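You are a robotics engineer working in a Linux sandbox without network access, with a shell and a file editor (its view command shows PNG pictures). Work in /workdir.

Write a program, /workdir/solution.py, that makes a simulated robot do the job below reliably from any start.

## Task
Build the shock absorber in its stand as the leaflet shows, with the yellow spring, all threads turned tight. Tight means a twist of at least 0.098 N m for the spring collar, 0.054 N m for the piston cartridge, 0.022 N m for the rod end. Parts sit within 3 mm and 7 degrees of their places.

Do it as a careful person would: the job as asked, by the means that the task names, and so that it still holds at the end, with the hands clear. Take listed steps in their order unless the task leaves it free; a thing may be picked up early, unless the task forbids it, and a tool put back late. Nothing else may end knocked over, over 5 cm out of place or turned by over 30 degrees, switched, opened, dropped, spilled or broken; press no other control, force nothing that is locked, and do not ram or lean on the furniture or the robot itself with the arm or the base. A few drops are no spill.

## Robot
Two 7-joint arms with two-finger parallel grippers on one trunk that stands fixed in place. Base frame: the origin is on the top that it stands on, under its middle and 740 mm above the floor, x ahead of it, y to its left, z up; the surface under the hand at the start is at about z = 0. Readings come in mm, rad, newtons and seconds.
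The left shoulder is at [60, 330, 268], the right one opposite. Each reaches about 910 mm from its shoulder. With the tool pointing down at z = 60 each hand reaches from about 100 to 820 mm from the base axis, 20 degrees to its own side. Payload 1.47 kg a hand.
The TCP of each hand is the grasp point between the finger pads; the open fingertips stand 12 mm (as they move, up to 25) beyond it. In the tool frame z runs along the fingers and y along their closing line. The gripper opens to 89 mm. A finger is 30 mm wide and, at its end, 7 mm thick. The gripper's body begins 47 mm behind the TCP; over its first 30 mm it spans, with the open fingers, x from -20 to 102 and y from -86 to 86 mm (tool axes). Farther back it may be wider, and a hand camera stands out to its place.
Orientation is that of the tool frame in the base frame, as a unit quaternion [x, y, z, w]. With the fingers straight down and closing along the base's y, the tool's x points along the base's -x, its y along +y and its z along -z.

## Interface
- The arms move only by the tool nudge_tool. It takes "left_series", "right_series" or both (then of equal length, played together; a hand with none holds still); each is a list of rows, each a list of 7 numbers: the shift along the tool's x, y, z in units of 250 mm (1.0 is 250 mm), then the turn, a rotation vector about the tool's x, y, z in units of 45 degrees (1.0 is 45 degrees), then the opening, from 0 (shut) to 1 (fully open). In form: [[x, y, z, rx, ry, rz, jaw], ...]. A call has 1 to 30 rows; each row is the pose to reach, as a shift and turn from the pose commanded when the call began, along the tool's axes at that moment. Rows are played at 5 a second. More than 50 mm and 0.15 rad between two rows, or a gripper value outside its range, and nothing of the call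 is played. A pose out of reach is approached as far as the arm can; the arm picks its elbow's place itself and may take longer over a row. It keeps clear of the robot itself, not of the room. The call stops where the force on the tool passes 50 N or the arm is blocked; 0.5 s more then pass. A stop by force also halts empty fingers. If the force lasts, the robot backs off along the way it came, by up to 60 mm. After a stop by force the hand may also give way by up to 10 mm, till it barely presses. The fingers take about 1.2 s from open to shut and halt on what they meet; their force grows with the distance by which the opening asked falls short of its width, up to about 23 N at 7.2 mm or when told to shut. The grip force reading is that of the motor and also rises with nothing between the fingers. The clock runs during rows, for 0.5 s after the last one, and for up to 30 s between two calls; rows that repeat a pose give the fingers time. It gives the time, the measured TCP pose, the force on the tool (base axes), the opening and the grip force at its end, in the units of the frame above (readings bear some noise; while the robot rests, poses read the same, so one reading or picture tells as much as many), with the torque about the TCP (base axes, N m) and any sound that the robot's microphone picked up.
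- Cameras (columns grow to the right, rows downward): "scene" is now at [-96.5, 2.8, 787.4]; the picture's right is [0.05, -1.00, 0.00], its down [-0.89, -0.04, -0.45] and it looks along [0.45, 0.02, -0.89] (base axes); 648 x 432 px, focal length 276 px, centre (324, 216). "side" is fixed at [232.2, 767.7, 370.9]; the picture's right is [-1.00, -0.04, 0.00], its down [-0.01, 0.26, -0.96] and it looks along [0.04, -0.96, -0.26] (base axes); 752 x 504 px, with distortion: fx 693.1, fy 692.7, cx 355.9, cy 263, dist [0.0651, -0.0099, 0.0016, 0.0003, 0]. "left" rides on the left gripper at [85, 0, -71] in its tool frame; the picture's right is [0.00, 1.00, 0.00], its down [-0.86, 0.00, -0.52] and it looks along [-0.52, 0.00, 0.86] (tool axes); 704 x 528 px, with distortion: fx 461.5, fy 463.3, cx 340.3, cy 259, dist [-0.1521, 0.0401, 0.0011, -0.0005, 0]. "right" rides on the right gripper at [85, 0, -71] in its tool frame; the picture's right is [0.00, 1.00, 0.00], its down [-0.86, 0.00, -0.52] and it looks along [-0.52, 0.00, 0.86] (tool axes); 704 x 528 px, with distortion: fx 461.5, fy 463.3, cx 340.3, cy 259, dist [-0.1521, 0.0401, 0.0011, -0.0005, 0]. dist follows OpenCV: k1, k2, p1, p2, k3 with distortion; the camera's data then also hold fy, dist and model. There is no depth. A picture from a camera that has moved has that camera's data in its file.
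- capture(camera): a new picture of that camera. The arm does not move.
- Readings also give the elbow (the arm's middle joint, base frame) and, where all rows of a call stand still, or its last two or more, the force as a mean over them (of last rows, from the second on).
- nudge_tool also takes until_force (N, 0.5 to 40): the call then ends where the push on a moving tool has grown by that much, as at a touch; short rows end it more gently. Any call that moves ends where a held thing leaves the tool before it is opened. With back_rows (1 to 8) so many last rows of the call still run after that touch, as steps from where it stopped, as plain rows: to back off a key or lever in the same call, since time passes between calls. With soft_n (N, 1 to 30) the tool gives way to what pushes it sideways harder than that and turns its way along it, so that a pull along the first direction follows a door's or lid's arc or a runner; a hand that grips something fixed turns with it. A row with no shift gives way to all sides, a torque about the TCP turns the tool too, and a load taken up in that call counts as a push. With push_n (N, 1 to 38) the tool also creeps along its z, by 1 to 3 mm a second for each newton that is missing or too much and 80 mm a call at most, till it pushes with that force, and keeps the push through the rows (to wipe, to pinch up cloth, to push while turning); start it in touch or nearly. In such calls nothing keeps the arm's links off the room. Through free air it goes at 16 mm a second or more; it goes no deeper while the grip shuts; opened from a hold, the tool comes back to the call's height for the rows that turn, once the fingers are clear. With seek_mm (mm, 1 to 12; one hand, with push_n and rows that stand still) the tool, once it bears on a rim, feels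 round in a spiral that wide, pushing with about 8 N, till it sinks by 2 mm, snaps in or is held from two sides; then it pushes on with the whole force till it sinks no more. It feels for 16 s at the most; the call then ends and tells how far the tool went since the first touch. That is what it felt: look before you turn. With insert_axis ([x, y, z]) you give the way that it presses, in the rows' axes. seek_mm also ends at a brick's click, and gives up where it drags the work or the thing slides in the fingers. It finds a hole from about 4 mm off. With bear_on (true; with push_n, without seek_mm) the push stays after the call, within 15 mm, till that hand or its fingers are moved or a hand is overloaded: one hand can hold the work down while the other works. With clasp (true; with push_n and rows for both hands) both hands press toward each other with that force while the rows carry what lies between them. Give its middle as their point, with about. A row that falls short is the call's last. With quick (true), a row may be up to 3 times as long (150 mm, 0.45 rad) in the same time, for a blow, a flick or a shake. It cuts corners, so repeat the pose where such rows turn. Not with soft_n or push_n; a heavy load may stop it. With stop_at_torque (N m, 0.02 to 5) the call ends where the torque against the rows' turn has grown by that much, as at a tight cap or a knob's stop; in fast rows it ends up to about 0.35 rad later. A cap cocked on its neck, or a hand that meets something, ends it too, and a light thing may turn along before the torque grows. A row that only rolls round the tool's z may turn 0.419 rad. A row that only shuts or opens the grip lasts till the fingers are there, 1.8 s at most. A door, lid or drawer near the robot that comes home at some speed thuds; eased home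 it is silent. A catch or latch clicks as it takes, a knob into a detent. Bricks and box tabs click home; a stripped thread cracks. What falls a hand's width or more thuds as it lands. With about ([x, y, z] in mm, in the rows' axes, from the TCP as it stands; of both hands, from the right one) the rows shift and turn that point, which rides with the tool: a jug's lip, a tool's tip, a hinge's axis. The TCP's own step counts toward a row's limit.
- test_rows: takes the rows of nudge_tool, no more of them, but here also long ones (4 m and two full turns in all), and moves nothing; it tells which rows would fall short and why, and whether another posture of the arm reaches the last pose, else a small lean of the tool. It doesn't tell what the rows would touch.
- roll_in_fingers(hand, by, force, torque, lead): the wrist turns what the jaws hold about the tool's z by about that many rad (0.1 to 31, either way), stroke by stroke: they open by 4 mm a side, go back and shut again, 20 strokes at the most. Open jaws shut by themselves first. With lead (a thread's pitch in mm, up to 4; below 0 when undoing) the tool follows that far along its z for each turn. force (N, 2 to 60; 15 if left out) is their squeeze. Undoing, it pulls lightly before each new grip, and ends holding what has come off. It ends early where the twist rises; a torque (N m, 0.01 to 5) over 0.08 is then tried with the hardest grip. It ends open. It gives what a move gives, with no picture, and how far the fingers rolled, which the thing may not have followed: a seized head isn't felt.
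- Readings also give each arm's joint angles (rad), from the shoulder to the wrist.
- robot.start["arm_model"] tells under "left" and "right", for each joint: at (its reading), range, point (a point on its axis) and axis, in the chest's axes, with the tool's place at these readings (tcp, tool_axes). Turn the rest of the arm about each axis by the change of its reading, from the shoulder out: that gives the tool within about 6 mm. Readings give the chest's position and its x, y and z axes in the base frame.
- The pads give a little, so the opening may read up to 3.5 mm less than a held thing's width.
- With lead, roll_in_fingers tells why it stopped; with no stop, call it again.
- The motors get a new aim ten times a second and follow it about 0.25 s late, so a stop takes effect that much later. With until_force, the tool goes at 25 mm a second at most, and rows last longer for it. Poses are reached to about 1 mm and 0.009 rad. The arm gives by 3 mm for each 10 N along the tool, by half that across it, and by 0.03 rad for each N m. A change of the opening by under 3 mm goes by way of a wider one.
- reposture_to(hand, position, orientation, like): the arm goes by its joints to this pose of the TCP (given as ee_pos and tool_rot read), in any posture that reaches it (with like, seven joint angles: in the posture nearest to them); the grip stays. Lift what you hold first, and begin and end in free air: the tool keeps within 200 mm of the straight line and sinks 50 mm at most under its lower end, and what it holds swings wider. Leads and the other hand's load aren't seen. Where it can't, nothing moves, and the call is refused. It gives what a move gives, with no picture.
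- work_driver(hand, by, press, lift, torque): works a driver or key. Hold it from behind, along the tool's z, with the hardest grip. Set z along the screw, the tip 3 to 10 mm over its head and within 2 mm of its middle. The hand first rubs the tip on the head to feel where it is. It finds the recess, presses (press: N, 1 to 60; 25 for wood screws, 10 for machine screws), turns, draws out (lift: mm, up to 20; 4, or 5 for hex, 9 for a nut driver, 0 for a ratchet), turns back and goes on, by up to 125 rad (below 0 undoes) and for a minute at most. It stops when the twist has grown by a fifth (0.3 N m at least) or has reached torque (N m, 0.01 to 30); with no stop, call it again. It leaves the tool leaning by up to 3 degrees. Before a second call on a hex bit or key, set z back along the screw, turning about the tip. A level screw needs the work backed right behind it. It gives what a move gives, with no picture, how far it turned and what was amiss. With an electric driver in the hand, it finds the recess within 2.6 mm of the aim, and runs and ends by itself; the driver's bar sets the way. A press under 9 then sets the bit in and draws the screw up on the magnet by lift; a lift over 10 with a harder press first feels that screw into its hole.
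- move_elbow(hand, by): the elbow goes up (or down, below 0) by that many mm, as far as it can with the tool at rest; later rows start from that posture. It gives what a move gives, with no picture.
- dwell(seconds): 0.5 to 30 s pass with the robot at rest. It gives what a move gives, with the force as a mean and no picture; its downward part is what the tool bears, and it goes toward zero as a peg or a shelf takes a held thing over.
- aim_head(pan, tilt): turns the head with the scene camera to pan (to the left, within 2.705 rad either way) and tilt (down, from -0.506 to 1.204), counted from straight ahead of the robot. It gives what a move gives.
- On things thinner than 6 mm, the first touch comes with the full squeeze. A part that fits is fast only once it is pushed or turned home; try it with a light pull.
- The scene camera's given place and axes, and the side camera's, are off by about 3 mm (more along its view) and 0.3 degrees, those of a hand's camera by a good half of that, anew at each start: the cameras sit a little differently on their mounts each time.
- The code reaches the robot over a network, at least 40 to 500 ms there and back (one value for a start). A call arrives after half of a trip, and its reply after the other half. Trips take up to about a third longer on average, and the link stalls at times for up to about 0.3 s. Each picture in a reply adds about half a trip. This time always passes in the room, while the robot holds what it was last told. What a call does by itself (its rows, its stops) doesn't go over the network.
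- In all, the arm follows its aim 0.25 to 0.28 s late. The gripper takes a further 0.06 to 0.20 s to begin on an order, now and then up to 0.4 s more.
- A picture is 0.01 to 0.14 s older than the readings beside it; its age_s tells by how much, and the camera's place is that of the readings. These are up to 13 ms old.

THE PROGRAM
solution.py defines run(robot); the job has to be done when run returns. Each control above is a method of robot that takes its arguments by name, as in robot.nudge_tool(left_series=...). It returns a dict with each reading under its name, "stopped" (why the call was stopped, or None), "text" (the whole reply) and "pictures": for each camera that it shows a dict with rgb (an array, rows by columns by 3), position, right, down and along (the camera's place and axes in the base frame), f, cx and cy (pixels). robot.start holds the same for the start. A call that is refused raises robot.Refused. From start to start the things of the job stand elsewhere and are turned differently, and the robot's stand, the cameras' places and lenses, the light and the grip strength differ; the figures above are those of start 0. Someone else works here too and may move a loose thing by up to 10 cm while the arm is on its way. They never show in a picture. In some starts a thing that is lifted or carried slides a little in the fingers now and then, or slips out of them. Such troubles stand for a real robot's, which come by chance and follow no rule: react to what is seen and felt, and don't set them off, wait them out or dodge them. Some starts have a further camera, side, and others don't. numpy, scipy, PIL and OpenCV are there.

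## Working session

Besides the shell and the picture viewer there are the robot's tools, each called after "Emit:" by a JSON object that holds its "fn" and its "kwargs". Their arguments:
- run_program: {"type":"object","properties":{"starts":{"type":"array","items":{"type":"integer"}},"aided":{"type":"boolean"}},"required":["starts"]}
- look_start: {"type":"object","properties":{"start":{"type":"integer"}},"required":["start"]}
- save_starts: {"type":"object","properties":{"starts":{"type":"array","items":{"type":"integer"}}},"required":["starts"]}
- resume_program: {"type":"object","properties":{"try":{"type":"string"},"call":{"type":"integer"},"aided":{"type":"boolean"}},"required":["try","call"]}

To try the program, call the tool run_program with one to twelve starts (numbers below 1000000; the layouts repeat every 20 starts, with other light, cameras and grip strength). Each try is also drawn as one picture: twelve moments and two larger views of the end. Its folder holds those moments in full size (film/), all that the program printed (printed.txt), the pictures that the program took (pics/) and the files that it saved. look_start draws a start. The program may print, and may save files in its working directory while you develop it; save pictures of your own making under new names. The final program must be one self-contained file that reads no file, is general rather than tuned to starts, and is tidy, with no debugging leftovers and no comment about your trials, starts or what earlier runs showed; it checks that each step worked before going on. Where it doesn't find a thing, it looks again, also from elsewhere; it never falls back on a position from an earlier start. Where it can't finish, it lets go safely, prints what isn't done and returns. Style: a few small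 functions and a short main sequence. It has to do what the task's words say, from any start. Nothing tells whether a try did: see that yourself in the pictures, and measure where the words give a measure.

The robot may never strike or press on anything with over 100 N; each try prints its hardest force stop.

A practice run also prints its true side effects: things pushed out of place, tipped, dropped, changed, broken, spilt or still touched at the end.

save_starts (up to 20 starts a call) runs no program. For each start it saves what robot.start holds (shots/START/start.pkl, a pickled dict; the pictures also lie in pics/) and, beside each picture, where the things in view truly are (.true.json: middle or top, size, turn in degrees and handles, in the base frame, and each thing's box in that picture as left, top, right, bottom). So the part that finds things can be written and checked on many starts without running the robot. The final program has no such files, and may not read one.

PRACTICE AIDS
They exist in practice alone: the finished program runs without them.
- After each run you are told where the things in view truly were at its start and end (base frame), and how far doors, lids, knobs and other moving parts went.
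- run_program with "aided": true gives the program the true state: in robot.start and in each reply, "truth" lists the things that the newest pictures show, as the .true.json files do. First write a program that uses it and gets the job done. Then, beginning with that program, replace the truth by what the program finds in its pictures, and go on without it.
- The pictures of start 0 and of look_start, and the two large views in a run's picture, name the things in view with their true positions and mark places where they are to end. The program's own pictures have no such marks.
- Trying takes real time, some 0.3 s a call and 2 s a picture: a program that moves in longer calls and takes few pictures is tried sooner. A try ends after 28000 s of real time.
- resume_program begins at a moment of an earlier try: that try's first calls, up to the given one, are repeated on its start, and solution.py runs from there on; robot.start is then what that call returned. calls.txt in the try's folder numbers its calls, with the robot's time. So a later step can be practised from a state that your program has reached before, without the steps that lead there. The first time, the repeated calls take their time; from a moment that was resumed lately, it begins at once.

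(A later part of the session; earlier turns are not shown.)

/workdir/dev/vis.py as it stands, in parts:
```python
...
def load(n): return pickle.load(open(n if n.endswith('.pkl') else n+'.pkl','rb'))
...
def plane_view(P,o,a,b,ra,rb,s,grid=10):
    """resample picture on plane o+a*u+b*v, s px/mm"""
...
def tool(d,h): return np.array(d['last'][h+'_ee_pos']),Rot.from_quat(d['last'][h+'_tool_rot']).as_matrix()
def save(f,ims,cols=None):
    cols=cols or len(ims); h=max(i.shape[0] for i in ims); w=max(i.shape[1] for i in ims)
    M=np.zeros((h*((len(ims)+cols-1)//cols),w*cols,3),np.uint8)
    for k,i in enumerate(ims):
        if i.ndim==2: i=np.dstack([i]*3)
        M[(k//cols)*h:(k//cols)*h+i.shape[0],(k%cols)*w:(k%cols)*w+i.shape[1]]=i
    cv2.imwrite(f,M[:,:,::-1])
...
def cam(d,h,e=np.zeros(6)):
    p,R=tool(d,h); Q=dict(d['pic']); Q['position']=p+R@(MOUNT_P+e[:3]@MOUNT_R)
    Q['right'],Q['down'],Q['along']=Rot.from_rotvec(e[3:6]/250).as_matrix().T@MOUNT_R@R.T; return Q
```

View /workdir/dev/m.png

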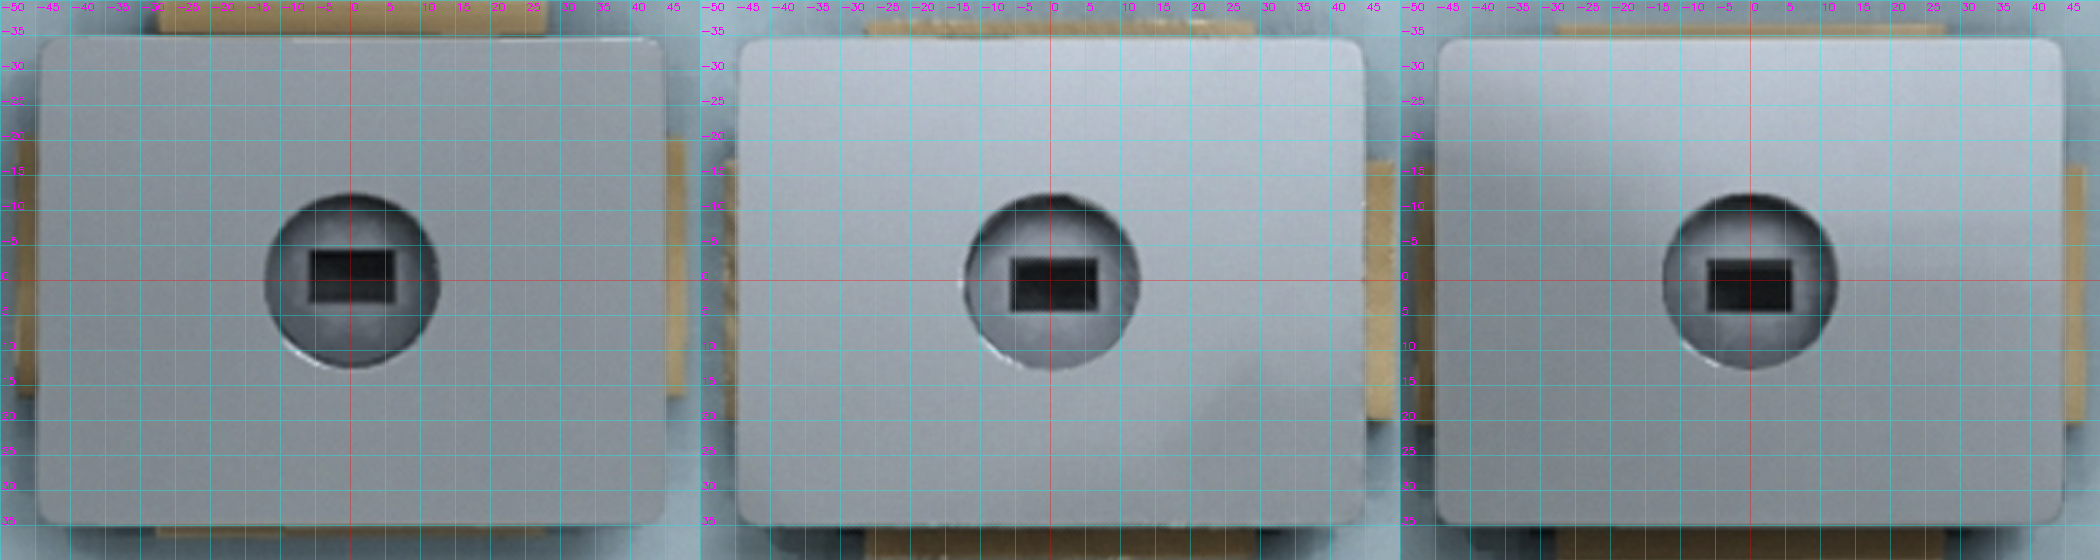

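```bash
cd /workdir
cat > dev/base.py <<'E'
import numpy as np, cv2, pickle, json, time
from scipy.spatial.transform import Rotation as Rot
np.set_printoptions(suppress=True,precision=2,linewidth=200)
DOWN = np.array([[-1.,0,0],[0,1,0],[0,0,-1]])
def rz(a): return Rot.from_euler('z',a,degrees=True).as_matrix()
def ry(a): return Rot.from_euler('y',a,degrees=True).as_matrix()
def rx(a): return Rot.from_euler('x',a,degrees=True).as_matrix()
CAM_P=np.array([85.,0,-71]); CAM_A=np.array([-0.517,0,0.856])
def fl(a): return np.asarray(a,float).tolist()
class Bot:
    def __init__(s,robot):
        s.r=robot; s.last=robot.start; s.jaw={h:(1 if robot.start[h+'_finger_force']<3 else 0)*min(1,robot.start[h+'_grip_width']/89) for h in('left','right')}
        s.cmd={h:s.pose(h) for h in ('left','right')}
        s.truth={}; s.upd(robot.start)
    def upd(s,r):
        for t in r.get('truth',[]) or []: s.truth[t['name']]=t
    def pose(s,h):
        return np.array(s.last[h+'_ee_pos'],float), Rot.from_quat(s.last[h+'_tool_rot']).as_matrix()
    def do(s,name,**k):
        r=getattr(s.r,name)(**k)
        if 'left_ee_pos' in r: s.last=r
        s.upd(r)
        return r
    def sync(s,h): s.cmd[h]=s.pose(h)
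    def st(s,h,tag=''):
        r=s.last; print(tag,h,'t',r['clock'],r[h+'_ee_pos'],'F',r[h+'_ft_force'],'T',r[h+'_torque'],'w',r[h+'_grip_width'],r[h+'_finger_force'],'q',np.round(r[h+'_joint angles'],1),r['stopped'],{k:v for k,v in r.items() if not(k.startswith(('left_','right_','chest','head')) or 'joints allow' in k or k in('text','stopped','clock','truth','pictures'))} or '')
    def rows(s,h,p,R,jaw,step=45,ang=0.14):
        p0,R0=s.cmd[h]
        d=R0.T@(np.array(p,float)-p0); w=Rot.from_matrix(R0.T@R).as_rotvec()
        n=max(1,int(np.ceil(max(np.linalg.norm(d)/step,np.linalg.norm(w)/ang))))
        return [fl([*(d*k/n/250),*(w*k/n/(np.pi/4)),jaw]) for k in range(1,n+1)]
    def move(s,h,p=None,R=None,jaw=None,step=45,hold=1,**k):
        if R is None: R=s.cmd[h][1]
        if p is None: p=s.cmd[h][0]
        if jaw is not None: s.jaw[h]=jaw
        while True:
            rows=s.rows(h,p,R,s.jaw[h],step); n=len(rows); rows+= [rows[-1]]*hold
            r=s.do('nudge_tool',**{h+'_series':rows[:30]},**k)
            p0,R0=s.cmd[h]; q=np.array(rows[:30][-1]); s.cmd[h]=(p0+R0@q[:3]*250,R0@Rot.from_rotvec(q[3:6]*np.pi/4).as_matrix())
            if r['stopped'] or k.get('push_n') or np.linalg.norm(s.cmd[h][0]-s.pose(h)[0])>6: s.sync(h)
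            if n<=30 or r['stopped']: return r
    def fine(s,h,p,tol=.5,n=5):
        for i in range(n):
            e=np.array(p,float)-s.pose(h)[0]
            if np.linalg.norm(e[:2])<tol and abs(e[2])<1: break
            s.move(h,s.cmd[h][0]+.8*e,hold=0)
        print('  fine',i,np.array(p,float)-s.pose(h)[0])
    def grip(s,h,jaw): return s.move(h,jaw=jaw,hold=1)
    def repost(s,h,p,R,like=None):
        r=s.do('reposture_to',hand=h,position=fl(p),orientation=fl(Rot.from_matrix(R).as_quat()),**({'like':fl(like)} if like is not None else {}))
        s.cmd[h]=(np.array(p,float),R); return r
    def snap(s,cam,name):
        r=s.do('capture',camera=cam); P=r['pictures'][cam]
        pickle.dump({'pic':P,'truth':r.get('truth'),'last':{k:v for k,v in s.last.items() if k!='pictures'}},open(name+'.pkl','wb'))
        return P
    def look(s,h,target,dist,R,name):
        p=np.array(target,float)-R@CAM_A*dist-R@CAM_P
        r=s.move(h,p,R,hold=2)
        return s.snap(h,name)
    def tr(s,n): t=s.truth[n]; print('   truth',n,t['centre'],t['yaw'],t['tilt'],t['foot_top_z']); return np.array(t['centre'])
E
cat dev/base.py > solution.py; cat >> solution.py <<'E'
def run(robot):
    b=Bot(robot); L,Rr='left','right'
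    b.snap('scene','sc')
    c=b.tr('shock body'); S=b.tr('shock stand')
    b.move(Rr,[380,-250,280],rz(-90)@DOWN,jaw=.45)
    b.move(L,[c[0],c[1],200],rz(90)@DOWN,jaw=.45)
    b.move(L,[c[0],c[1],85]); b.fine(L,[c[0],c[1],85])
    b.grip(L,0); b.st(L,'grip')
    b.move(L,[c[0],c[1],120],step=10); b.st(L,'lift')
    b.move(L,[c[0],c[1],220]); b.snap(L,'body_own')
    RL=rx(-90)@rz(90)@DOWN; RR=rx(90)@rz(-90)@DOWN
    H=np.array([400,0,260.])
    print(RL[:,2],RR[:,2])
    b.move(L,H+[0,35,0],RL); b.st(L,'present')
    # observe from the side with right hand (tool down)
    Ro=rz(0)@ry(31)@DOWN
    b.look(Rr,H+[0,-10,0],190,Ro,'body_side'); b.st(Rr,'obs')
    b.move(Rr,H+[0,-200,60],rz(-90)@DOWN)
    b.move(Rr,H+[0,-100,0],RR,jaw=.45); b.st(Rr,'recv'); b.snap(Rr,'body_end'); b.snap(L,'body_own2')
    pl,Rl=b.pose(L)
    tgt=pl+Rl@[0,0,72]
    b.move(Rr,tgt,step=15); b.fine(Rr,tgt)
    b.grip(Rr,0); b.st(Rr,'take'); b.st(L,'give')
    b.grip(L,.5); b.st(Rr,'after')
    b.move(L,H+[0,120,0]); b.snap(Rr,'body_own3')
    b.move(L,[350,300,280],rz(90)@DOWN,jaw=1); b.st(L,'away')
    b.move(Rr,[S[0],S[1],200],rz(-90)@DOWN); b.st(Rr,'over')
    b.move(Rr,[S[0],S[1],115]); b.fine(Rr,[S[0],S[1],115])
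    b.look(L,[S[0],S[1],70],230,rz(-90)@ry(-40)@DOWN,'body_over'); b.st(L,'obs')
    b.snap(Rr,'body_over_own'); b.tr('shock body')
E
```

```text
(no output)
```

Emit:
{"fn": "run_program", "kwargs": {"starts": [7], "aided": true}}

```text
start 7: the program ran to its end; ended at 53 s after 32 calls; force stops 0; side effects: sk body is still touched; picture: runs/005_start7/film.png
truly, at the start (base frame, mm): shock body middle [224.0, 126.0, 47.0], turned -90.0 degrees; bump stop middle [346.0, 129.0, 14.0], turned 30.0 degrees; yellow spring middle [106.0, -60.0, 39.0], turned -26.0 degrees; spring cup middle [144.0, 13.0, 6.0], turned -38.0 degrees; spring collar middle [362.0, 2.0, 13.0], turned -167.0 degrees; piston cartridge middle [309.0, -56.0, 43.0], turned 78.0 degrees; rod end middle [332.0, 180.0, 22.0], turned -56.0 degrees; shock leaflet middle [543.0, 24.0, 133.0], turned -79.0 degrees; green spring middle [309.0, -169.0, 48.0], turned -90.0 degrees; shock board middle [269.0, 16.0, 12.0], turned -90.0 degrees; shock stand middle [239.0, 16.0, 21.0], turned -90.0 degrees
truly, at the end (base frame, mm): shock body middle [239.0, 16.0, 81.0], turned 90.0 degrees; bump stop middle [346.0, 129.0, 14.0], turned 30.0 degrees; yellow spring middle [106.0, -60.0, 39.0], turned -26.0 degrees; spring cup middle [144.0, 13.0, 6.0], turned -38.0 degrees; spring collar middle [362.0, 2.0, 13.0], turned -167.0 degrees; piston cartridge middle [309.0, -56.0, 43.0], turned 78.0 degrees; rod end middle [332.0, 180.0, 22.0], turned -56.0 degrees; shock stand middle [239.0, 16.0, 21.0], turned -90.0 degrees; shock board middle [269.0, 16.0, 12.0], turned -90.0 degrees; green spring middle [309.0, -169.0, 48.0], turned -90.0 degrees; shock leaflet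 middle [543.0, 24.0, 133.0], turned -79.0 degrees
   truth shock body [224.0, 126.0, 47.0] -90.0 180 [9.0, 85.0]
   truth shock stand [239.0, 16.0, 21.0] -90.0 0 [9.0, 32.0]
  fine 1 [-0.3 -0.2  0.9]
grip left t 11.0 [224.4, 126.1, 84.3] F [-0.3, -0.4, -0.2] T [0.01, 0.04, -0.01] w 23.9 24.6 q [ 0.9 -0.5 -0.   2.9 -0.   0.7 -0.7] None 
lift left t 12.7 [224.1, 126.1, 120.9] F [-0.1, -0.1, 0.2] T [-0.02, 0.0, -0.01] w 23.9 25.1 q [ 0.9 -0.6 -0.   2.9 -0.   0.8 -0.7] None 
[ 0. -1. -0.] [ 0.  1. -0.]
present left t 17.8 [399.8, 34.3, 261.6] F [0.8, -0.2, -0.1] T [-0.01, 0.01, -0.05] w 23.9 25.4 q [ 1.8 -1.4 -1.5  2.7  0.5  0.2 -2. ] None 
obs right t 21.3 [436.3, -10.1, 345.2] F [-0.3, -1.1, -0.5] T [-0.03, 0.02, 0.0] w 40.1 0.1 q [ 0.5  0.5  0.1  1.   0.3  2.  -2.5] None 
recv right t 28.2 [400.9, -100.0, 261.5] F [0.2, 0.3, -0.1] T [0.0, 0.02, -0.02] w 40.1 0.0 q [ 0.6 -0.  -0.6  2.6  1.5  1.6 -2.5] None 
  fine 4 [-0.49  0.1   0.39]
take right t 36.0 [399.6, -36.7, 261.4] F [-0.7, 0.5, -0.6] T [-0.03, -0.01, 0.04] w 18.9 25.5 q [ 0.7 -0.  -0.5  2.6  1.7  1.5 -2.5] None 
give left t 36.0 [399.7, 34.6, 261.5] F [0.7, -0.3, 0.0] T [-0.01, -0.03, -0.01] w 23.9 24.7 q [ 1.8 -1.4 -1.5  2.7  0.5  0.2 -2. ] None 
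after right t 37.5 [399.8, -36.7, 261.4] F [-0.2, -0.7, 0.5] T [-0.01, 0.02, 0.0] w 18.9 24.5 q [ 0.7 -0.  -0.5  2.6  1.7  1.5 -2.5] None 
away left t 42.6 [348.9, 301.3, 280.3] F [0.4, 0.1, 0.1] T [-0.03, 0.02, 0.0] w 88.8 0.1 q [ 0.7 -0.7 -0.5  2.4 -0.3  1.4 -1.2] None 
over right t 45.9 [238.4, 15.6, 199.7] F [-0.7, -0.5, 0.7] T [-0.01, 0.0, -0.02] w 18.9 24.8 q [ 0.5 -0.3  0.5  2.4  0.2  1.  -0.6] None 
  fine 1 [0.  0.3 0. ]
obs left t 52.8 [255.0, 148.0, 165.5] F [0.5, 0.3, -0.1] T [0.02, 0.0, 0.0] w 88.8 0.1 q [ 1.1 -2.  -1.4  3.1 -1.3  1.4 -3.1] None {'left hand out of reach, approached as far as the arm can': 'row 20 (row 20: joint 2, 4, 7 at its end (1 is at the shoulder); short by 4.0 mm and 0.052 rad)'}
   truth shock body [239.0, 16.0, 81.0] 90.0 0 [43.0, 119.0]
```

```bash
cd /workdir/runs; cd $(ls | tail -1); cat printed.txt | cut -c1-300; tail -1 calls.txt; cd /workdir/dev; cat > show.py <<'E'
import sys,glob,os
from vis import *
run=sorted(glob.glob('/workdir/runs/*'))[-1] if sys.argv[1]=='-' else glob.glob('/workdir/runs/'+sys.argv[1]+'*')[0]
save('/workdir/dev/m.png',[np.clip(load(run+'/'+n)['pic']['rgb'][::-1,::-1]*1.3,0,255).astype(np.uint8) for n in sys.argv[2:]],min(3,len(sys.argv)-2))
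E
python3 show.py - body_own body_side body_end body_own3 body_over body_over_own
```

```text
   truth shock body [224.0, 126.0, 47.0] -90.0 180 [9.0, 85.0]
   truth shock stand [239.0, 16.0, 21.0] -90.0 0 [9.0, 32.0]
  fine 1 [-0.3 -0.2  0.9]
grip left t 11.0 [224.4, 126.1, 84.3] F [-0.3, -0.4, -0.2] T [0.01, 0.04, -0.01] w 23.9 24.6 q [ 0.9 -0.5 -0.   2.9 -0.   0.7 -0.7] None 
lift left t 12.7 [224.1, 126.1, 120.9] F [-0.1, -0.1, 0.2] T [-0.02, 0.0, -0.01] w 23.9 25.1 q [ 0.9 -0.6 -0.   2.9 -0.   0.8 -0.7] None 
[ 0. -1. -0.] [ 0.  1. -0.]
present left t 17.8 [399.8, 34.3, 261.6] F [0.8, -0.2, -0.1] T [-0.01, 0.01, -0.05] w 23.9 25.4 q [ 1.8 -1.4 -1.5  2.7  0.5  0.2 -2. ] None 
obs right t 21.3 [436.3, -10.1, 345.2] F [-0.3, -1.1, -0.5] T [-0.03, 0.02, 0.0] w 40.1 0.1 q [ 0.5  0.5  0.1  1.   0.3  2.  -2.5] None 
recv right t 28.2 [400.9, -100.0, 261.5] F [0.2, 0.3, -0.1] T [0.0, 0.02, -0.02] w 40.1 0.0 q [ 0.6 -0.  -0.6  2.6  1.5  1.6 -2.5] None 
  fine 4 [-0.49  0.1   0.39]
take right t 36.0 [399.6, -36.7, 261.4] F [-0.7, 0.5, -0.6] T [-0.03, -0.01, 0.04] w 18.9 25.5 q [ 0.7 -0.  -0.5  2.6  1.7  1.5 -2.5] None 
give left t 36.0 [399.7, 34.6, 261.5] F [0.7, -0.3, 0.0] T [-0.01, -0.03, -0.01] w 23.9 24.7 q [ 1.8 -1.4 -1.5  2.7  0.5  0.2 -2. ] None 
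after right t 37.5 [399.8, -36.7, 261.4] F [-0.2, -0.7, 0.5] T [-0.01, 0.02, 0.0] w 18.9 24.5 q [ 0.7 -0.  -0.5  2.6  1.7  1.5 -2.5] None 
away left t 42.6 [348.9, 301.3, 280.3] F [0.4, 0.1, 0.1] T [-0.03, 0.02, 0.0] w 88.8 0.1 q [ 0.7 -0.7 -0.5  2.4 -0.3  1.4 -1.2] None 
over right t 45.9 [238.4, 15.6, 199.7] F [-0.7, -0.5, 0.7] T [-0.01, 0.0, -0.02] w 18.9 24.8 q [ 0.5 -0.3  0.5  2.4  0.2  1.  -0.6] None 
  fine 1 [0.  0.3 0. ]
obs left t 52.8 [255.0, 148.0, 165.5] F [0.5, 0.3, -0.1] T [0.02, 0.0, 0.0] w 88.8 0.1 q [ 1.1 -2.  -1.4  3.1 -1.3  1.4 -3.1] None {'left hand out of reach, approached as far as the arm can': 'row 20 (row 20: joint 2, 4, 7 at its end (1 is at the shoulder); short by 4.0 mm and 0.052 rad)'}
   truth shock body [239.0, 16.0, 81.0] 90.0 0 [43.0, 119.0]
32 53.3 s capture
```

View /workdir/dev/m.png

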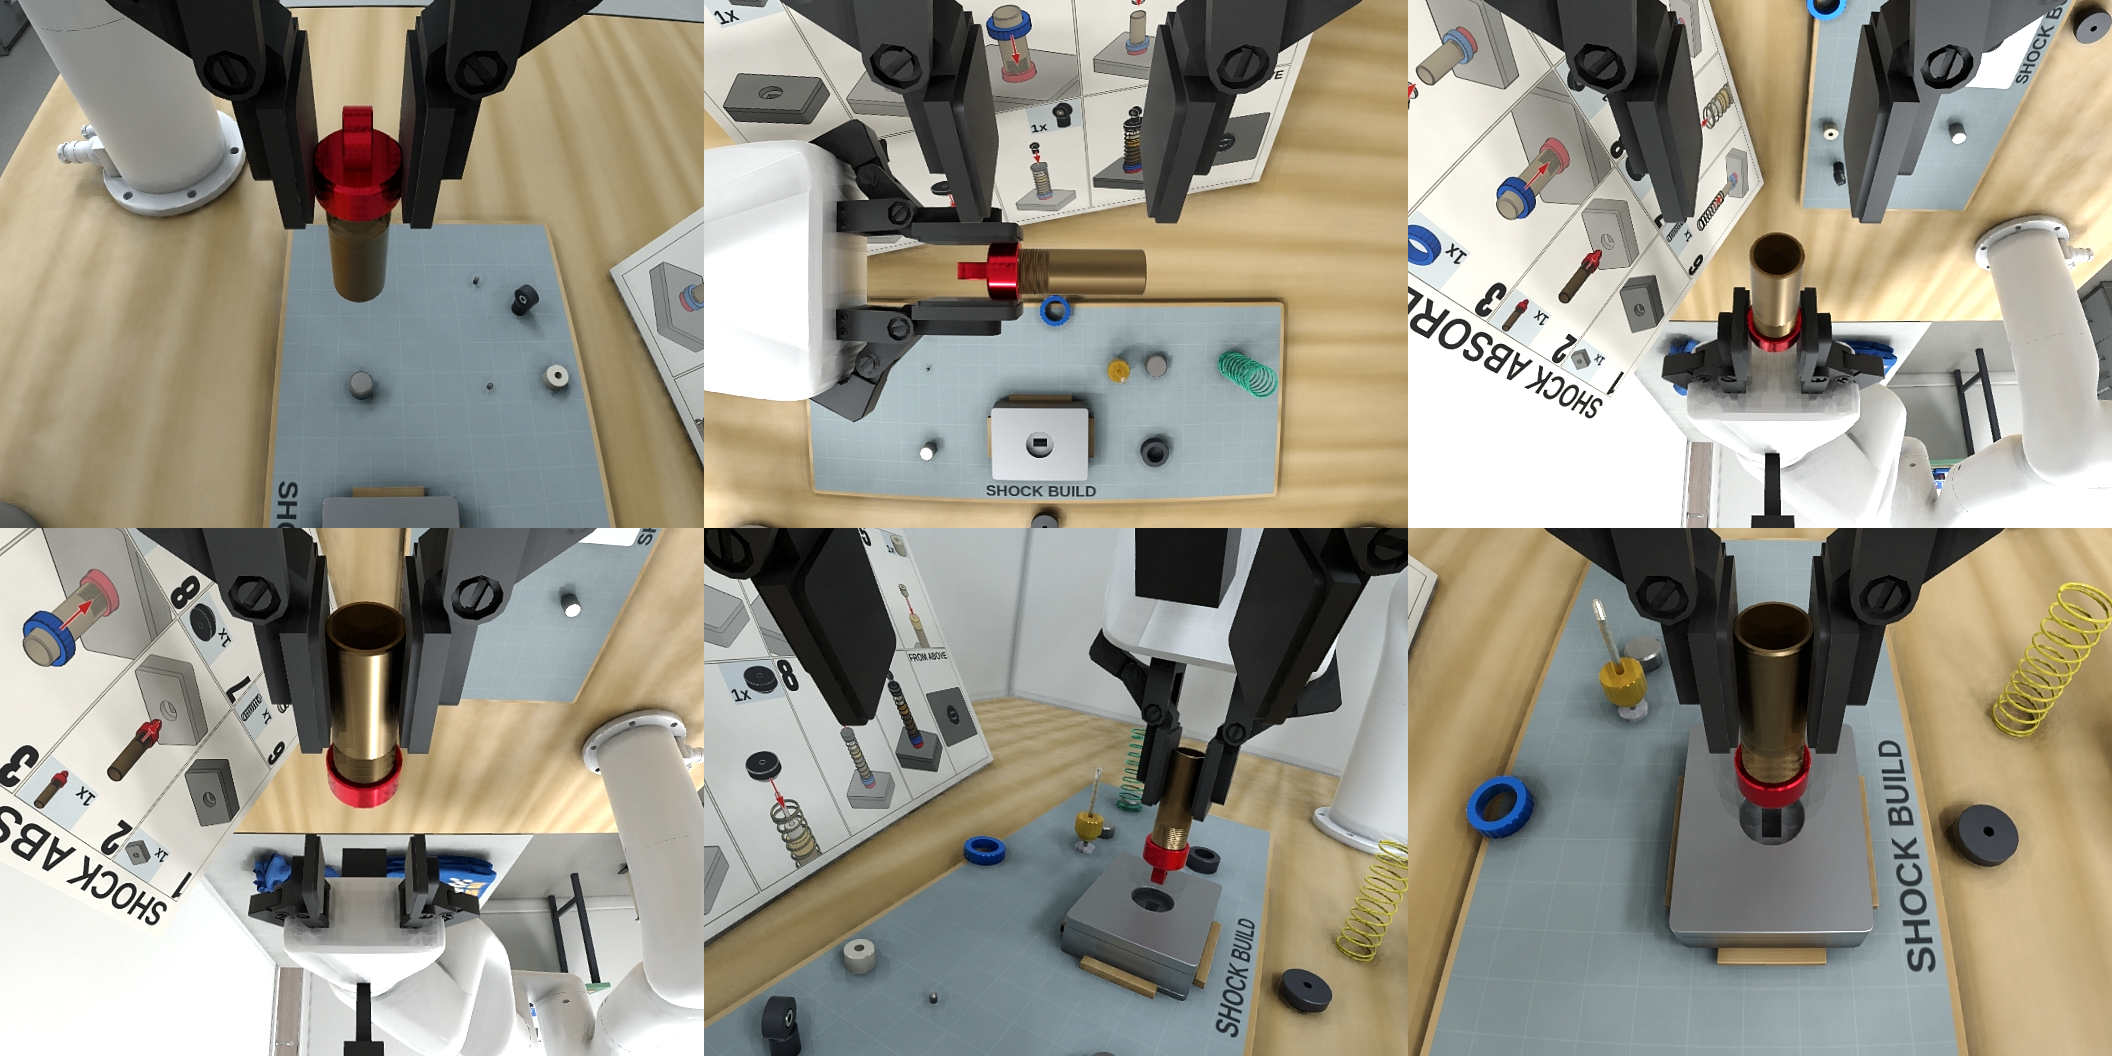

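```bash
cd /workdir
cat dev/base.py > solution.py; cat >> solution.py <<'E'
def run(robot):
    b=Bot(robot); L,Rr='left','right'; b.jaw[Rr]=0
    b.snap('scene','sc'); S=b.tr('shock stand')
    b.move(L,[300,260,260],rz(90)@DOWN)
    b.move(Rr,[S[0],S[1],97],rz(-90)@DOWN,step=5,until_force=4); b.st(Rr,'down'); 
    b.fine(Rr,[S[0],S[1],b.pose(Rr)[0][2]+.5])
    b.move(Rr,[S[0],S[1],75],step=3,until_force=4); b.st(Rr,'down'); 
    r=b.move(Rr,hold=2,push_n=10,seek_mm=3); b.st(Rr,'seek'); 
    b.snap(Rr,'in'); b.tr('shock body')
    b.grip(Rr,.45); b.st(Rr,'open')
    b.move(Rr,[S[0],S[1],160]); b.snap(Rr,'body_in'); b.tr('shock body'); b.tr('shock stand')
    c=b.tr('spring collar')
    b.move(Rr,[c[0],c[1],160],jaw=.5)
    b.move(Rr,[c[0],c[1],35.3]); b.fine(Rr,[c[0],c[1],35.3])
    b.grip(Rr,0); b.st(Rr,'grip')
    b.move(Rr,[c[0],c[1],160]); b.snap(Rr,'collar_own')
    b.move(Rr,[S[0],S[1],160]); b.move(Rr,[S[0],S[1],122]); b.fine(Rr,[S[0],S[1],120]); b.snap(Rr,'collar_over')
    b.move(Rr,[S[0],S[1],100],step=3,until_force=4); b.st(Rr,'down'); 
    r=b.move(Rr,hold=2,push_n=6,seek_mm=3); b.st(Rr,'seek'); 
    b.snap(Rr,'collar_on'); b.tr('spring collar'); b.tr('shock body')
E
cd dev; python3 - <<'E'
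from vis import *
d=load('../runs/005_start7/body_side'); p,R=tool(d,'left')
save('m.png',[plane_view(cam(d,'right'),p,R[:,2],R[:,1],(-10,90),(-20,20),14,5)])
E
```

```text
(no output)
```

View /workdir/dev/m.png

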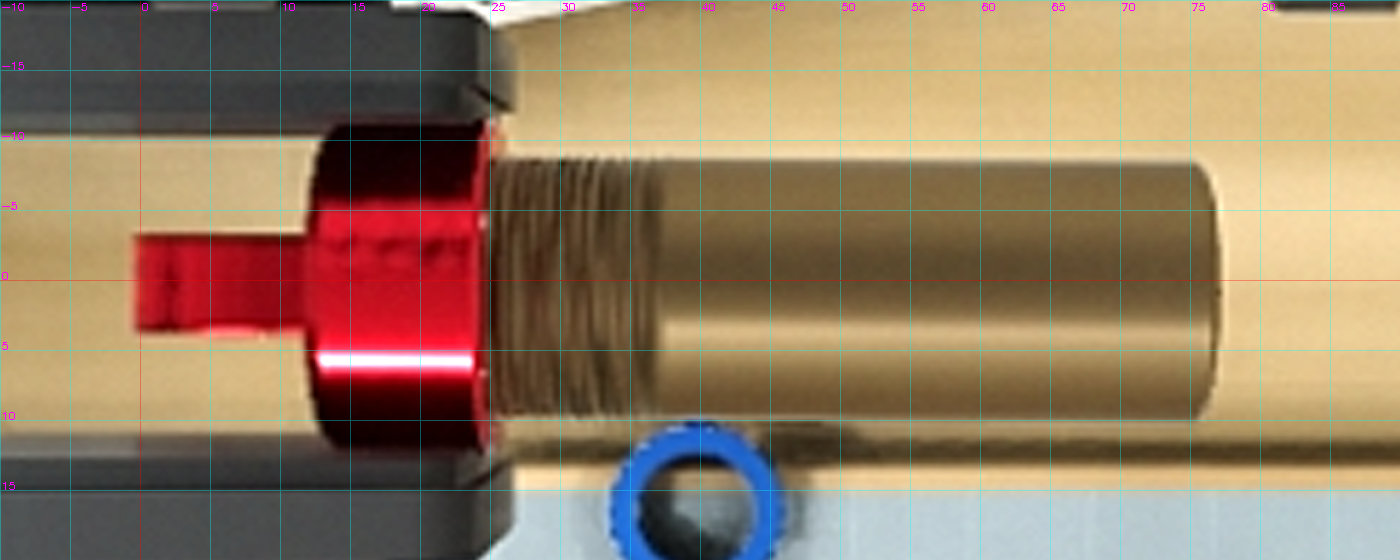

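Emit:
{"fn": "resume_program", "kwargs": {"try": "005_start7", "call": 32, "aided": true}}

```text
start 7: the program ran to its end; ended at 111 s after 25 calls; force stops 0; side effects: sk collar is still touched; picture: runs/006_start7/film.png
truly, at the start (base frame, mm): shock body middle [224.0, 126.0, 47.0], turned -90.0 degrees; bump stop middle [346.0, 129.0, 14.0], turned 30.0 degrees; yellow spring middle [106.0, -60.0, 39.0], turned -26.0 degrees; spring cup middle [144.0, 13.0, 6.0], turned -38.0 degrees; spring collar middle [362.0, 2.0, 13.0], turned -167.0 degrees; piston cartridge middle [309.0, -56.0, 43.0], turned 78.0 degrees; rod end middle [332.0, 180.0, 22.0], turned -56.0 degrees; shock leaflet middle [543.0, 24.0, 133.0], turned -79.0 degrees; green spring middle [309.0, -169.0, 48.0], turned -90.0 degrees; shock board middle [269.0, 16.0, 12.0], turned -90.0 degrees; shock stand middle [239.0, 16.0, 21.0], turned -90.0 degrees
truly, at the end (base frame, mm): shock body middle [239.0, 15.0, 51.0], turned 91.0 degrees; bump stop middle [346.0, 129.0, 14.0], turned 30.0 degrees; yellow spring middle [106.0, -60.0, 39.0], turned -26.0 degrees; spring cup middle [144.0, 13.0, 6.0], turned -38.0 degrees; spring collar middle [242.0, 19.0, 93.0], turned -166.0 degrees; piston cartridge middle [309.0, -56.0, 43.0], turned 78.0 degrees; rod end middle [332.0, 180.0, 22.0], turned -56.0 degrees; shock stand middle [239.0, 16.0, 21.0], turned -89.0 degrees; shock board middle [269.0, 16.0, 12.0], turned -90.0 degrees; green spring middle [309.0, -169.0, 48.0], turned -90.0 degrees; shock leaflet middle [543.0, 24.0, 133.0], turned -79.0 degrees
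   truth shock stand [239.0, 16.0, 21.0] -90.0 0 [9.0, 32.0]
down right t 60.3 [239.3, 15.7, 97.0] F [-0.5, 0.2, 1.0] T [0.01, -0.01, -0.03] w 18.7 25.2 q [ 0.5 -0.1  0.6  2.5  0.   0.7 -0.5] None 
  fine 0 [-0.3  0.3  0.5]
down right t 62.3 [238.3, 15.6, 85.2] F [-0.5, 0.8, 0.3] T [0.02, -0.03, -0.02] w 18.7 25.2 q [ 0.5 -0.   0.6  2.5  0.   0.6 -0.5] stopped in row 6 (right hand): the force on the tool changed by as much as was asked; the commanded pose now lies on the row's line, as far along as the tool got {'stopped in row 6 (right hand)': "the force on the tool changed by as much as was asked; the commanded pose now lies on the row's line, as far along as the tool got"}
seek right t 74.3 [236.6, 13.7, 81.6] F [1.5, -0.8, 0.9] T [0.01, 0.01, -0.04] w 18.3 24.6 q [ 0.5 -0.   0.6  2.6 -0.   0.6 -0.4] stopped in row 3 (right hand): it sank and bears again, or is held from two sides; the commanded pose is now the measured one {'the right tool went since the first touch': [-2.0, -2.6, -3.0], 'stopped in row 3 (right hand)': 'it sank and bears again, or is held from two sides; the commanded pose is now the measured one'}
   truth shock body [238.0, 15.0, 51.0] 95.0 3 [12.0, 90.0]
open right t 76.1 [236.5, 13.8, 81.6] F [-0.1, 0.3, -1.6] T [0.0, -0.02, 0.03] w 39.6 0.0 q [ 0.5 -0.   0.6  2.6 -0.   0.6 -0.4] None 
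   truth shock body [239.0, 14.0, 51.0] 93.0 3 [12.0, 90.0]
   truth shock stand [239.0, 16.0, 21.0] -89.0 0 [9.0, 32.0]
   truth spring collar [362.0, 2.0, 13.0] -167.0 0 [9.0, 17.0]
  fine 4 [0.4 0.2 0. ]
grip right t 86.2 [361.7, 1.8, 35.3] F [-1.2, -0.3, 0.4] T [-0.01, 0.0, 0.01] w 27.7 24.6 q [ 0.4  0.3  0.4  2.3 -0.2  0.5 -0.5] None 
  fine 1 [-0.2  0.1  0.4]
down right t 93.5 [240.1, 16.6, 115.0] F [-0.6, 0.2, 1.7] T [0.01, 0.01, -0.02] w 27.7 24.9 q [ 0.5 -0.1  0.6  2.5  0.1  0.7 -0.5] stopped in row 5 (right hand): the force on the tool changed by as much as was asked; the commanded pose now lies on the row's line, as far along as the tool got {'stopped in row 5 (right hand)': "the force on the tool changed by as much as was asked; the commanded pose now lies on the row's line, as far along as the tool got"}
seek right t 110.8 [240.9, 19.2, 114.6] F [-0.9, 0.2, 6.2] T [-0.01, 0.08, -0.03] w 27.7 25.4 q [ 0.5 -0.1  0.6  2.5  0.1  0.7 -0.5] None {'the right tool went since the first touch': [0.3, 2.1, -0.2]}
   truth spring collar [242.0, 19.0, 93.0] -166.0 2 [88.0, 97.0]
   truth shock body [239.0, 15.0, 51.0] 91.0 2 [12.0, 89.0]
```

```bash
cd /workdir/dev; python3 show.py - in body_in collar_own collar_over collar_on
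```

```text
(no output)
```

View /workdir/dev/m.png

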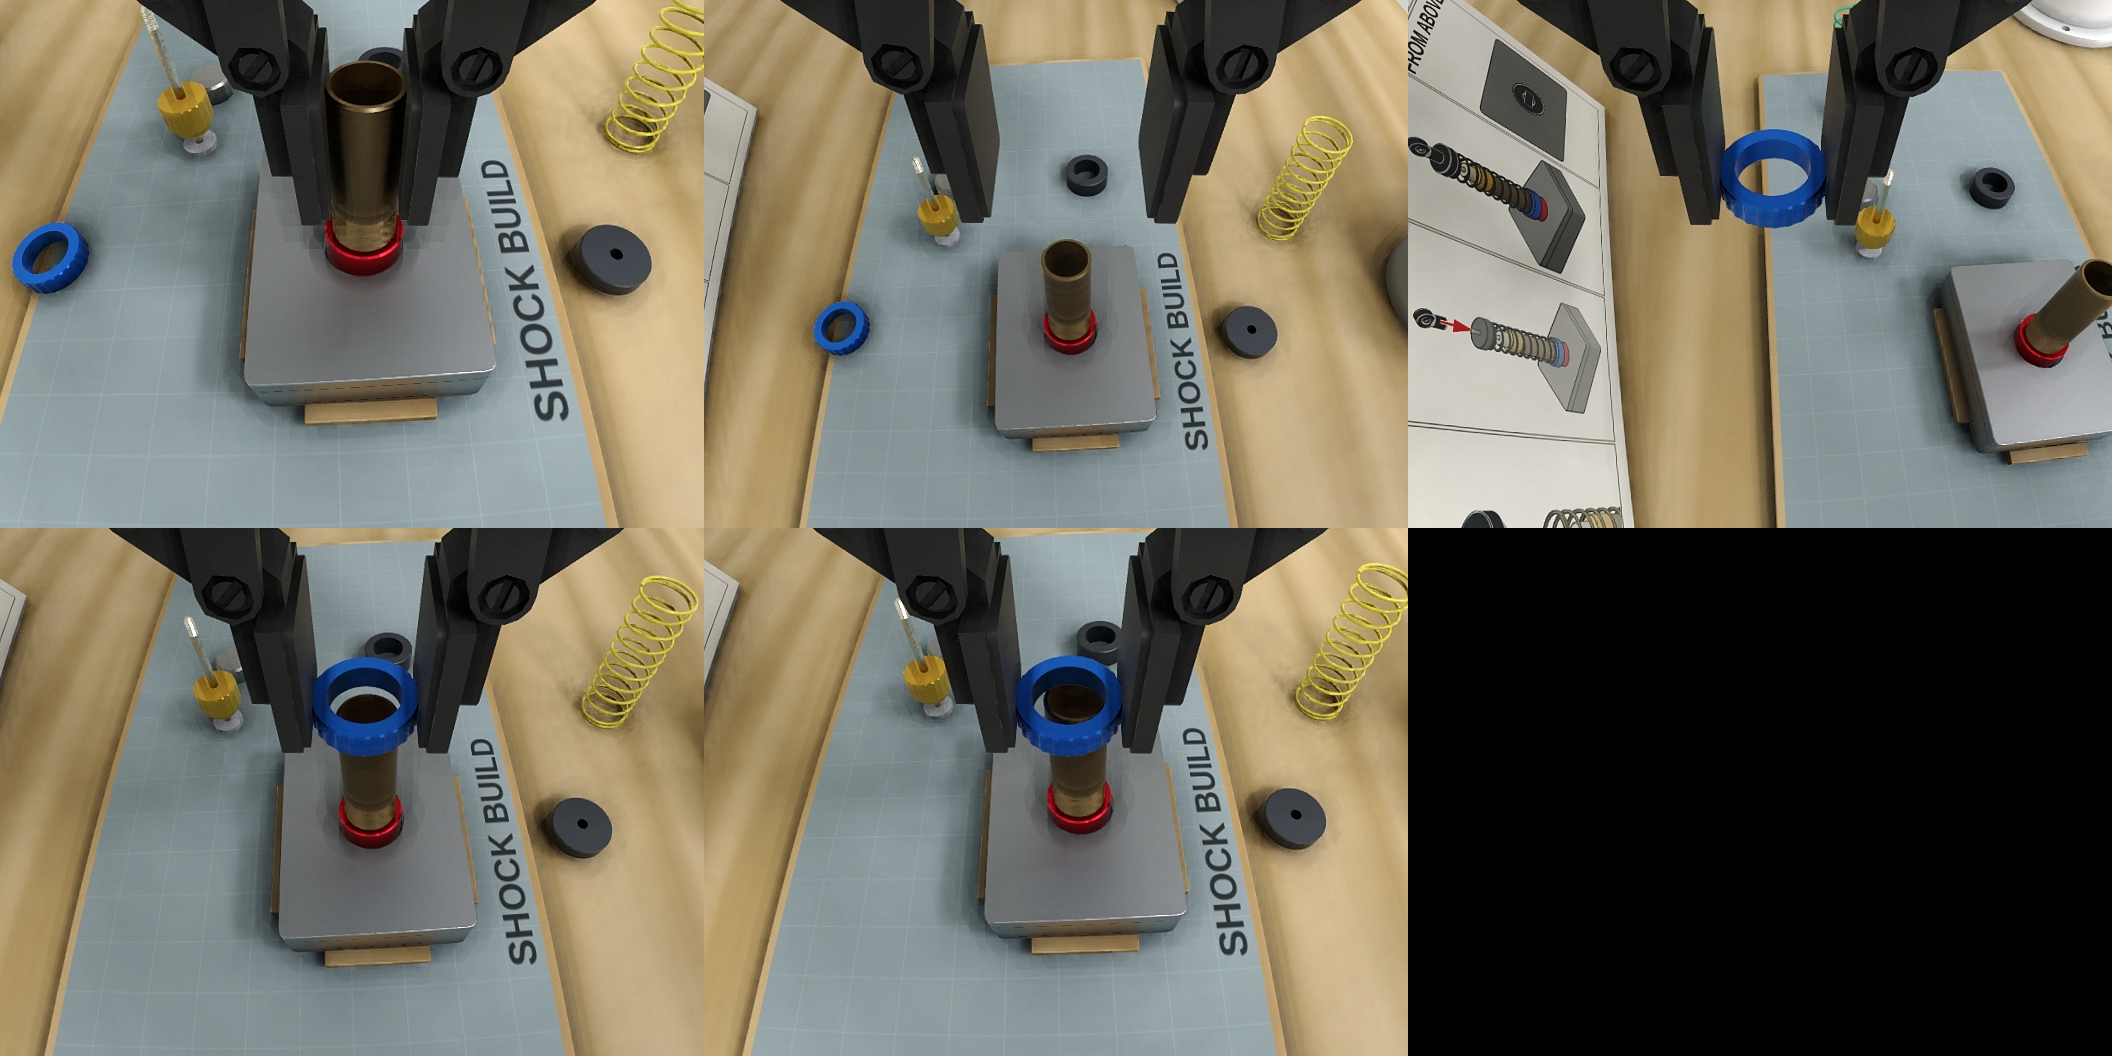

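```bash
cd /workdir
sed -i "s/or k in('text','stopped','clock','truth','pictures'))/or k.startswith('stopped') or k in('text','clock','truth','pictures'))/; s/,r\['stopped'\],{k:v/,(r['stopped'] or '')[:100].replace('the force on the tool changed by as much as was asked; the commanded pose now lie','TOUCH'),{k:v/" dev/base.py
cat dev/base.py > solution.py; cat >> solution.py <<'E'
def run(robot):
    b=Bot(robot); L,Rr='left','right'; b.jaw[Rr]=0
    b.snap('scene','sc'); S=b.tr('shock stand')
    b.move(L,[300,260,260],rz(90)@DOWN)
    b.move(Rr,[S[0],S[1],97],rz(-90)@DOWN,step=5,until_force=4); b.st(Rr,'down'); 
    b.fine(Rr,[S[0],S[1],b.pose(Rr)[0][2]+.5])
    b.move(Rr,[S[0],S[1],75],step=3,until_force=4); b.st(Rr,'down'); 
    b.snap(Rr,'in'); b.tr('shock body')
    b.grip(Rr,.45); b.st(Rr,'open'); b.snap(Rr,'in2'); b.tr('shock body')
    b.move(Rr,[S[0],S[1],105]); b.grip(Rr,.3)
    for d in (-7,7):
        b.move(Rr,[S[0]+d,S[1],105],step=1,until_force=3); b.st(Rr,'side'); b.snap(Rr,f'side{d}'); b.tr('shock body')
        b.move(Rr,[S[0],S[1],105],step=3); b.snap(Rr,f'back{d}'); b.tr('shock body')
    b.move(Rr,[S[0],S[1],105],rz(0)@DOWN,jaw=.4); b.grip(Rr,.3)
    for d in (-8,8):
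        b.move(Rr,[S[0],S[1]+d,105],step=1,until_force=3); b.st(Rr,'side'); b.snap(Rr,f'sidey{d}'); b.tr('shock body')
        b.move(Rr,[S[0],S[1],105],step=3); b.snap(Rr,f'backy{d}'); b.tr('shock body')
    b.grip(Rr,0); b.st(Rr,'centre'); b.grip(Rr,.4)
    b.move(Rr,[S[0],S[1],105],rz(-90)@DOWN); b.fine(Rr,[S[0],S[1],105]); b.grip(Rr,0); b.st(Rr,'centre'); b.grip(Rr,.4)
    b.move(Rr,[S[0],S[1],160]); b.snap(Rr,'body_in'); b.tr('shock body'); b.tr('shock stand')
    c=b.tr('spring collar')
    b.move(Rr,[c[0],c[1],160],jaw=.5)
    b.move(Rr,[c[0],c[1],35.3]); b.fine(Rr,[c[0],c[1],35.3])
    b.grip(Rr,0); b.st(Rr,'grip')
    b.move(Rr,[c[0],c[1],160]); b.snap(Rr,'collar_own')
    b.move(Rr,[S[0],S[1],160]); b.move(Rr,[S[0],S[1],122])
    for i in range(8):
        b.fine(Rr,[S[0]+(i%3-1)*.5*(i>0),S[1]+(i//3-1)*.5*(i>0),117])
        r=b.move(Rr,b.cmd[Rr][0]-[0,0,10],step=2,until_force=3); b.st(Rr,'down')
        if not r['stopped']: break
    b.snap(Rr,'collar_on'); b.tr('spring collar'); b.tr('shock body')
    r=b.move(Rr,b.cmd[Rr][0]-[0,0,50],step=4,until_force=5); b.st(Rr,'down')
    b.snap(Rr,'collar_down'); b.tr('spring collar'); b.tr('shock body')
E
```

```text
(no output)
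```

Emit:
{"fn": "resume_program", "kwargs": {"try": "005_start7", "call": 32, "aided": true}}

```text
start 7: the program ran to its end; ended at 154 s after 85 calls; force stops 0; side effects: sk collar is still touched; picture: runs/007_start7/film.png
truly, at the start (base frame, mm): shock body middle [224.0, 126.0, 47.0], turned -90.0 degrees; bump stop middle [346.0, 129.0, 14.0], turned 30.0 degrees; yellow spring middle [106.0, -60.0, 39.0], turned -26.0 degrees; spring cup middle [144.0, 13.0, 6.0], turned -38.0 degrees; spring collar middle [362.0, 2.0, 13.0], turned -167.0 degrees; piston cartridge middle [309.0, -56.0, 43.0], turned 78.0 degrees; rod end middle [332.0, 180.0, 22.0], turned -56.0 degrees; shock leaflet middle [543.0, 24.0, 133.0], turned -79.0 degrees; green spring middle [309.0, -169.0, 48.0], turned -90.0 degrees; shock board middle [269.0, 16.0, 12.0], turned -90.0 degrees; shock stand middle [239.0, 16.0, 21.0], turned -90.0 degrees
truly, at the end (base frame, mm): shock body middle [239.0, 18.0, 51.0], turned 90.0 degrees; bump stop middle [346.0, 129.0, 14.0], turned 30.0 degrees; yellow spring middle [106.0, -60.0, 39.0], turned -26.0 degrees; spring cup middle [144.0, 13.0, 6.0], turned -38.0 degrees; spring collar middle [239.0, 17.0, 92.0], turned -166.0 degrees; piston cartridge middle [309.0, -56.0, 43.0], turned 78.0 degrees; rod end middle [332.0, 180.0, 22.0], turned -56.0 degrees; shock stand middle [239.0, 16.0, 21.0], turned -90.0 degrees; shock board middle [269.0, 16.0, 12.0], turned -90.0 degrees; green spring middle [309.0, -169.0, 48.0], turned -90.0 degrees; shock leaflet middle [543.0, 24.0, 133.0], turned -79.0 degrees
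.8, 114.6] F [0.0, 0.1, 1.2] T [0.05, 0.05, -0.05] w 27.8 24.6 q [ 0.5 -0.1  0.6  2.5  0.1  0.7 -0.5] stopped in row 4 (right hand): the force on the tool changed by as much as was asked; the commanded  
  fine 4 [ 0.5  0.6 -0.5]
down right t 128.1 [239.1, 16.5, 114.8] F [-0.4, 0.2, 0.3] T [0.02, 0.0, -0.03] w 27.8 25.0 q [ 0.5 -0.1  0.6  2.5  0.1  0.7 -0.5] stopped in row 4 (right hand): the force on the tool changed by as much as was asked; the commanded  
  fine 3 [0.  0.1 0.5]
down right t 132.2 [239.5, 15.7, 114.7] F [-0.5, 0.3, 0.1] T [-0.01, -0.01, 0.0] w 27.8 24.4 q [ 0.5 -0.1  0.6  2.5  0.1  0.7 -0.5] stopped in row 3 (right hand): the force on the tool changed by as much as was asked; the commanded  
  fine 4 [ 0.  -0.4 -0.6]
down right t 137.3 [238.7, 16.3, 114.6] F [-0.5, -0.1, 1.3] T [-0.01, -0.02, 0.02] w 27.8 25.0 q [ 0.5 -0.1  0.6  2.5  0.1  0.7 -0.5] stopped in row 4 (right hand): the force on the tool changed by as much as was asked; the commanded  
  fine 1 [ 0.2 -0.4  0.3]
down right t 139.5 [239.1, 16.4, 114.5] F [-0.5, 0.4, -0.4] T [0.02, -0.05, 0.01] w 27.8 24.7 q [ 0.5 -0.1  0.6  2.5  0.1  0.7 -0.5] stopped in row 3 (right hand): the force on the tool changed by as much as was asked; the commanded  
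  fine 4 [-0.6 -0.3 -0.8]
down right t 145.5 [239.6, 16.6, 114.6] F [0.0, 0.1, 0.3] T [0.0, 0.0, 0.0] w 27.8 24.7 q [ 0.5 -0.1  0.6  2.5  0.1  0.7 -0.5] stopped in row 4 (right hand): the force on the tool changed by as much as was asked; the commanded  
  fine 1 [0.1 0.1 0.5]
down right t 147.7 [238.8, 16.8, 114.4] F [-0.6, -0.7, 0.3] T [-0.01, 0.01, -0.02] w 27.8 24.8 q [ 0.5 -0.1  0.6  2.5  0.1  0.7 -0.5] stopped in row 3 (right hand): the force on the tool changed by as much as was asked; the commanded  
  fine 3 [ 0.   0.4 -0.3]
down right t 152.0 [238.9, 16.6, 114.3] F [-0.1, 0.2, -0.3] T [0.04, 0.0, -0.01] w 27.8 24.7 q [ 0.5 -0.1  0.6  2.5  0.1  0.7 -0.5] stopped in row 4 (right hand): the force on the tool changed by as much as was asked; the commanded  
   truth spring collar [239.0, 16.0, 92.0] -166.0 1 [88.0, 97.0]
   truth shock body [239.0, 18.0, 51.0] 90.0 5 [12.0, 90.0]
down right t 153.4 [239.2, 17.0, 114.1] F [0.4, 0.1, 0.7] T [0.03, 0.02, -0.03] w 27.8 25.1 q [ 0.5 -0.1  0.6  2.5  0.1  0.7 -0.5] stopped in row 2 (right hand): the force on the tool changed by as much as was asked; the commanded  
   truth spring collar [239.0, 17.0, 92.0] -166.0 2 [88.0, 97.0]
   truth shock body [239.0, 18.0, 51.0] 90.0 5 [12.0, 90.0]
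```

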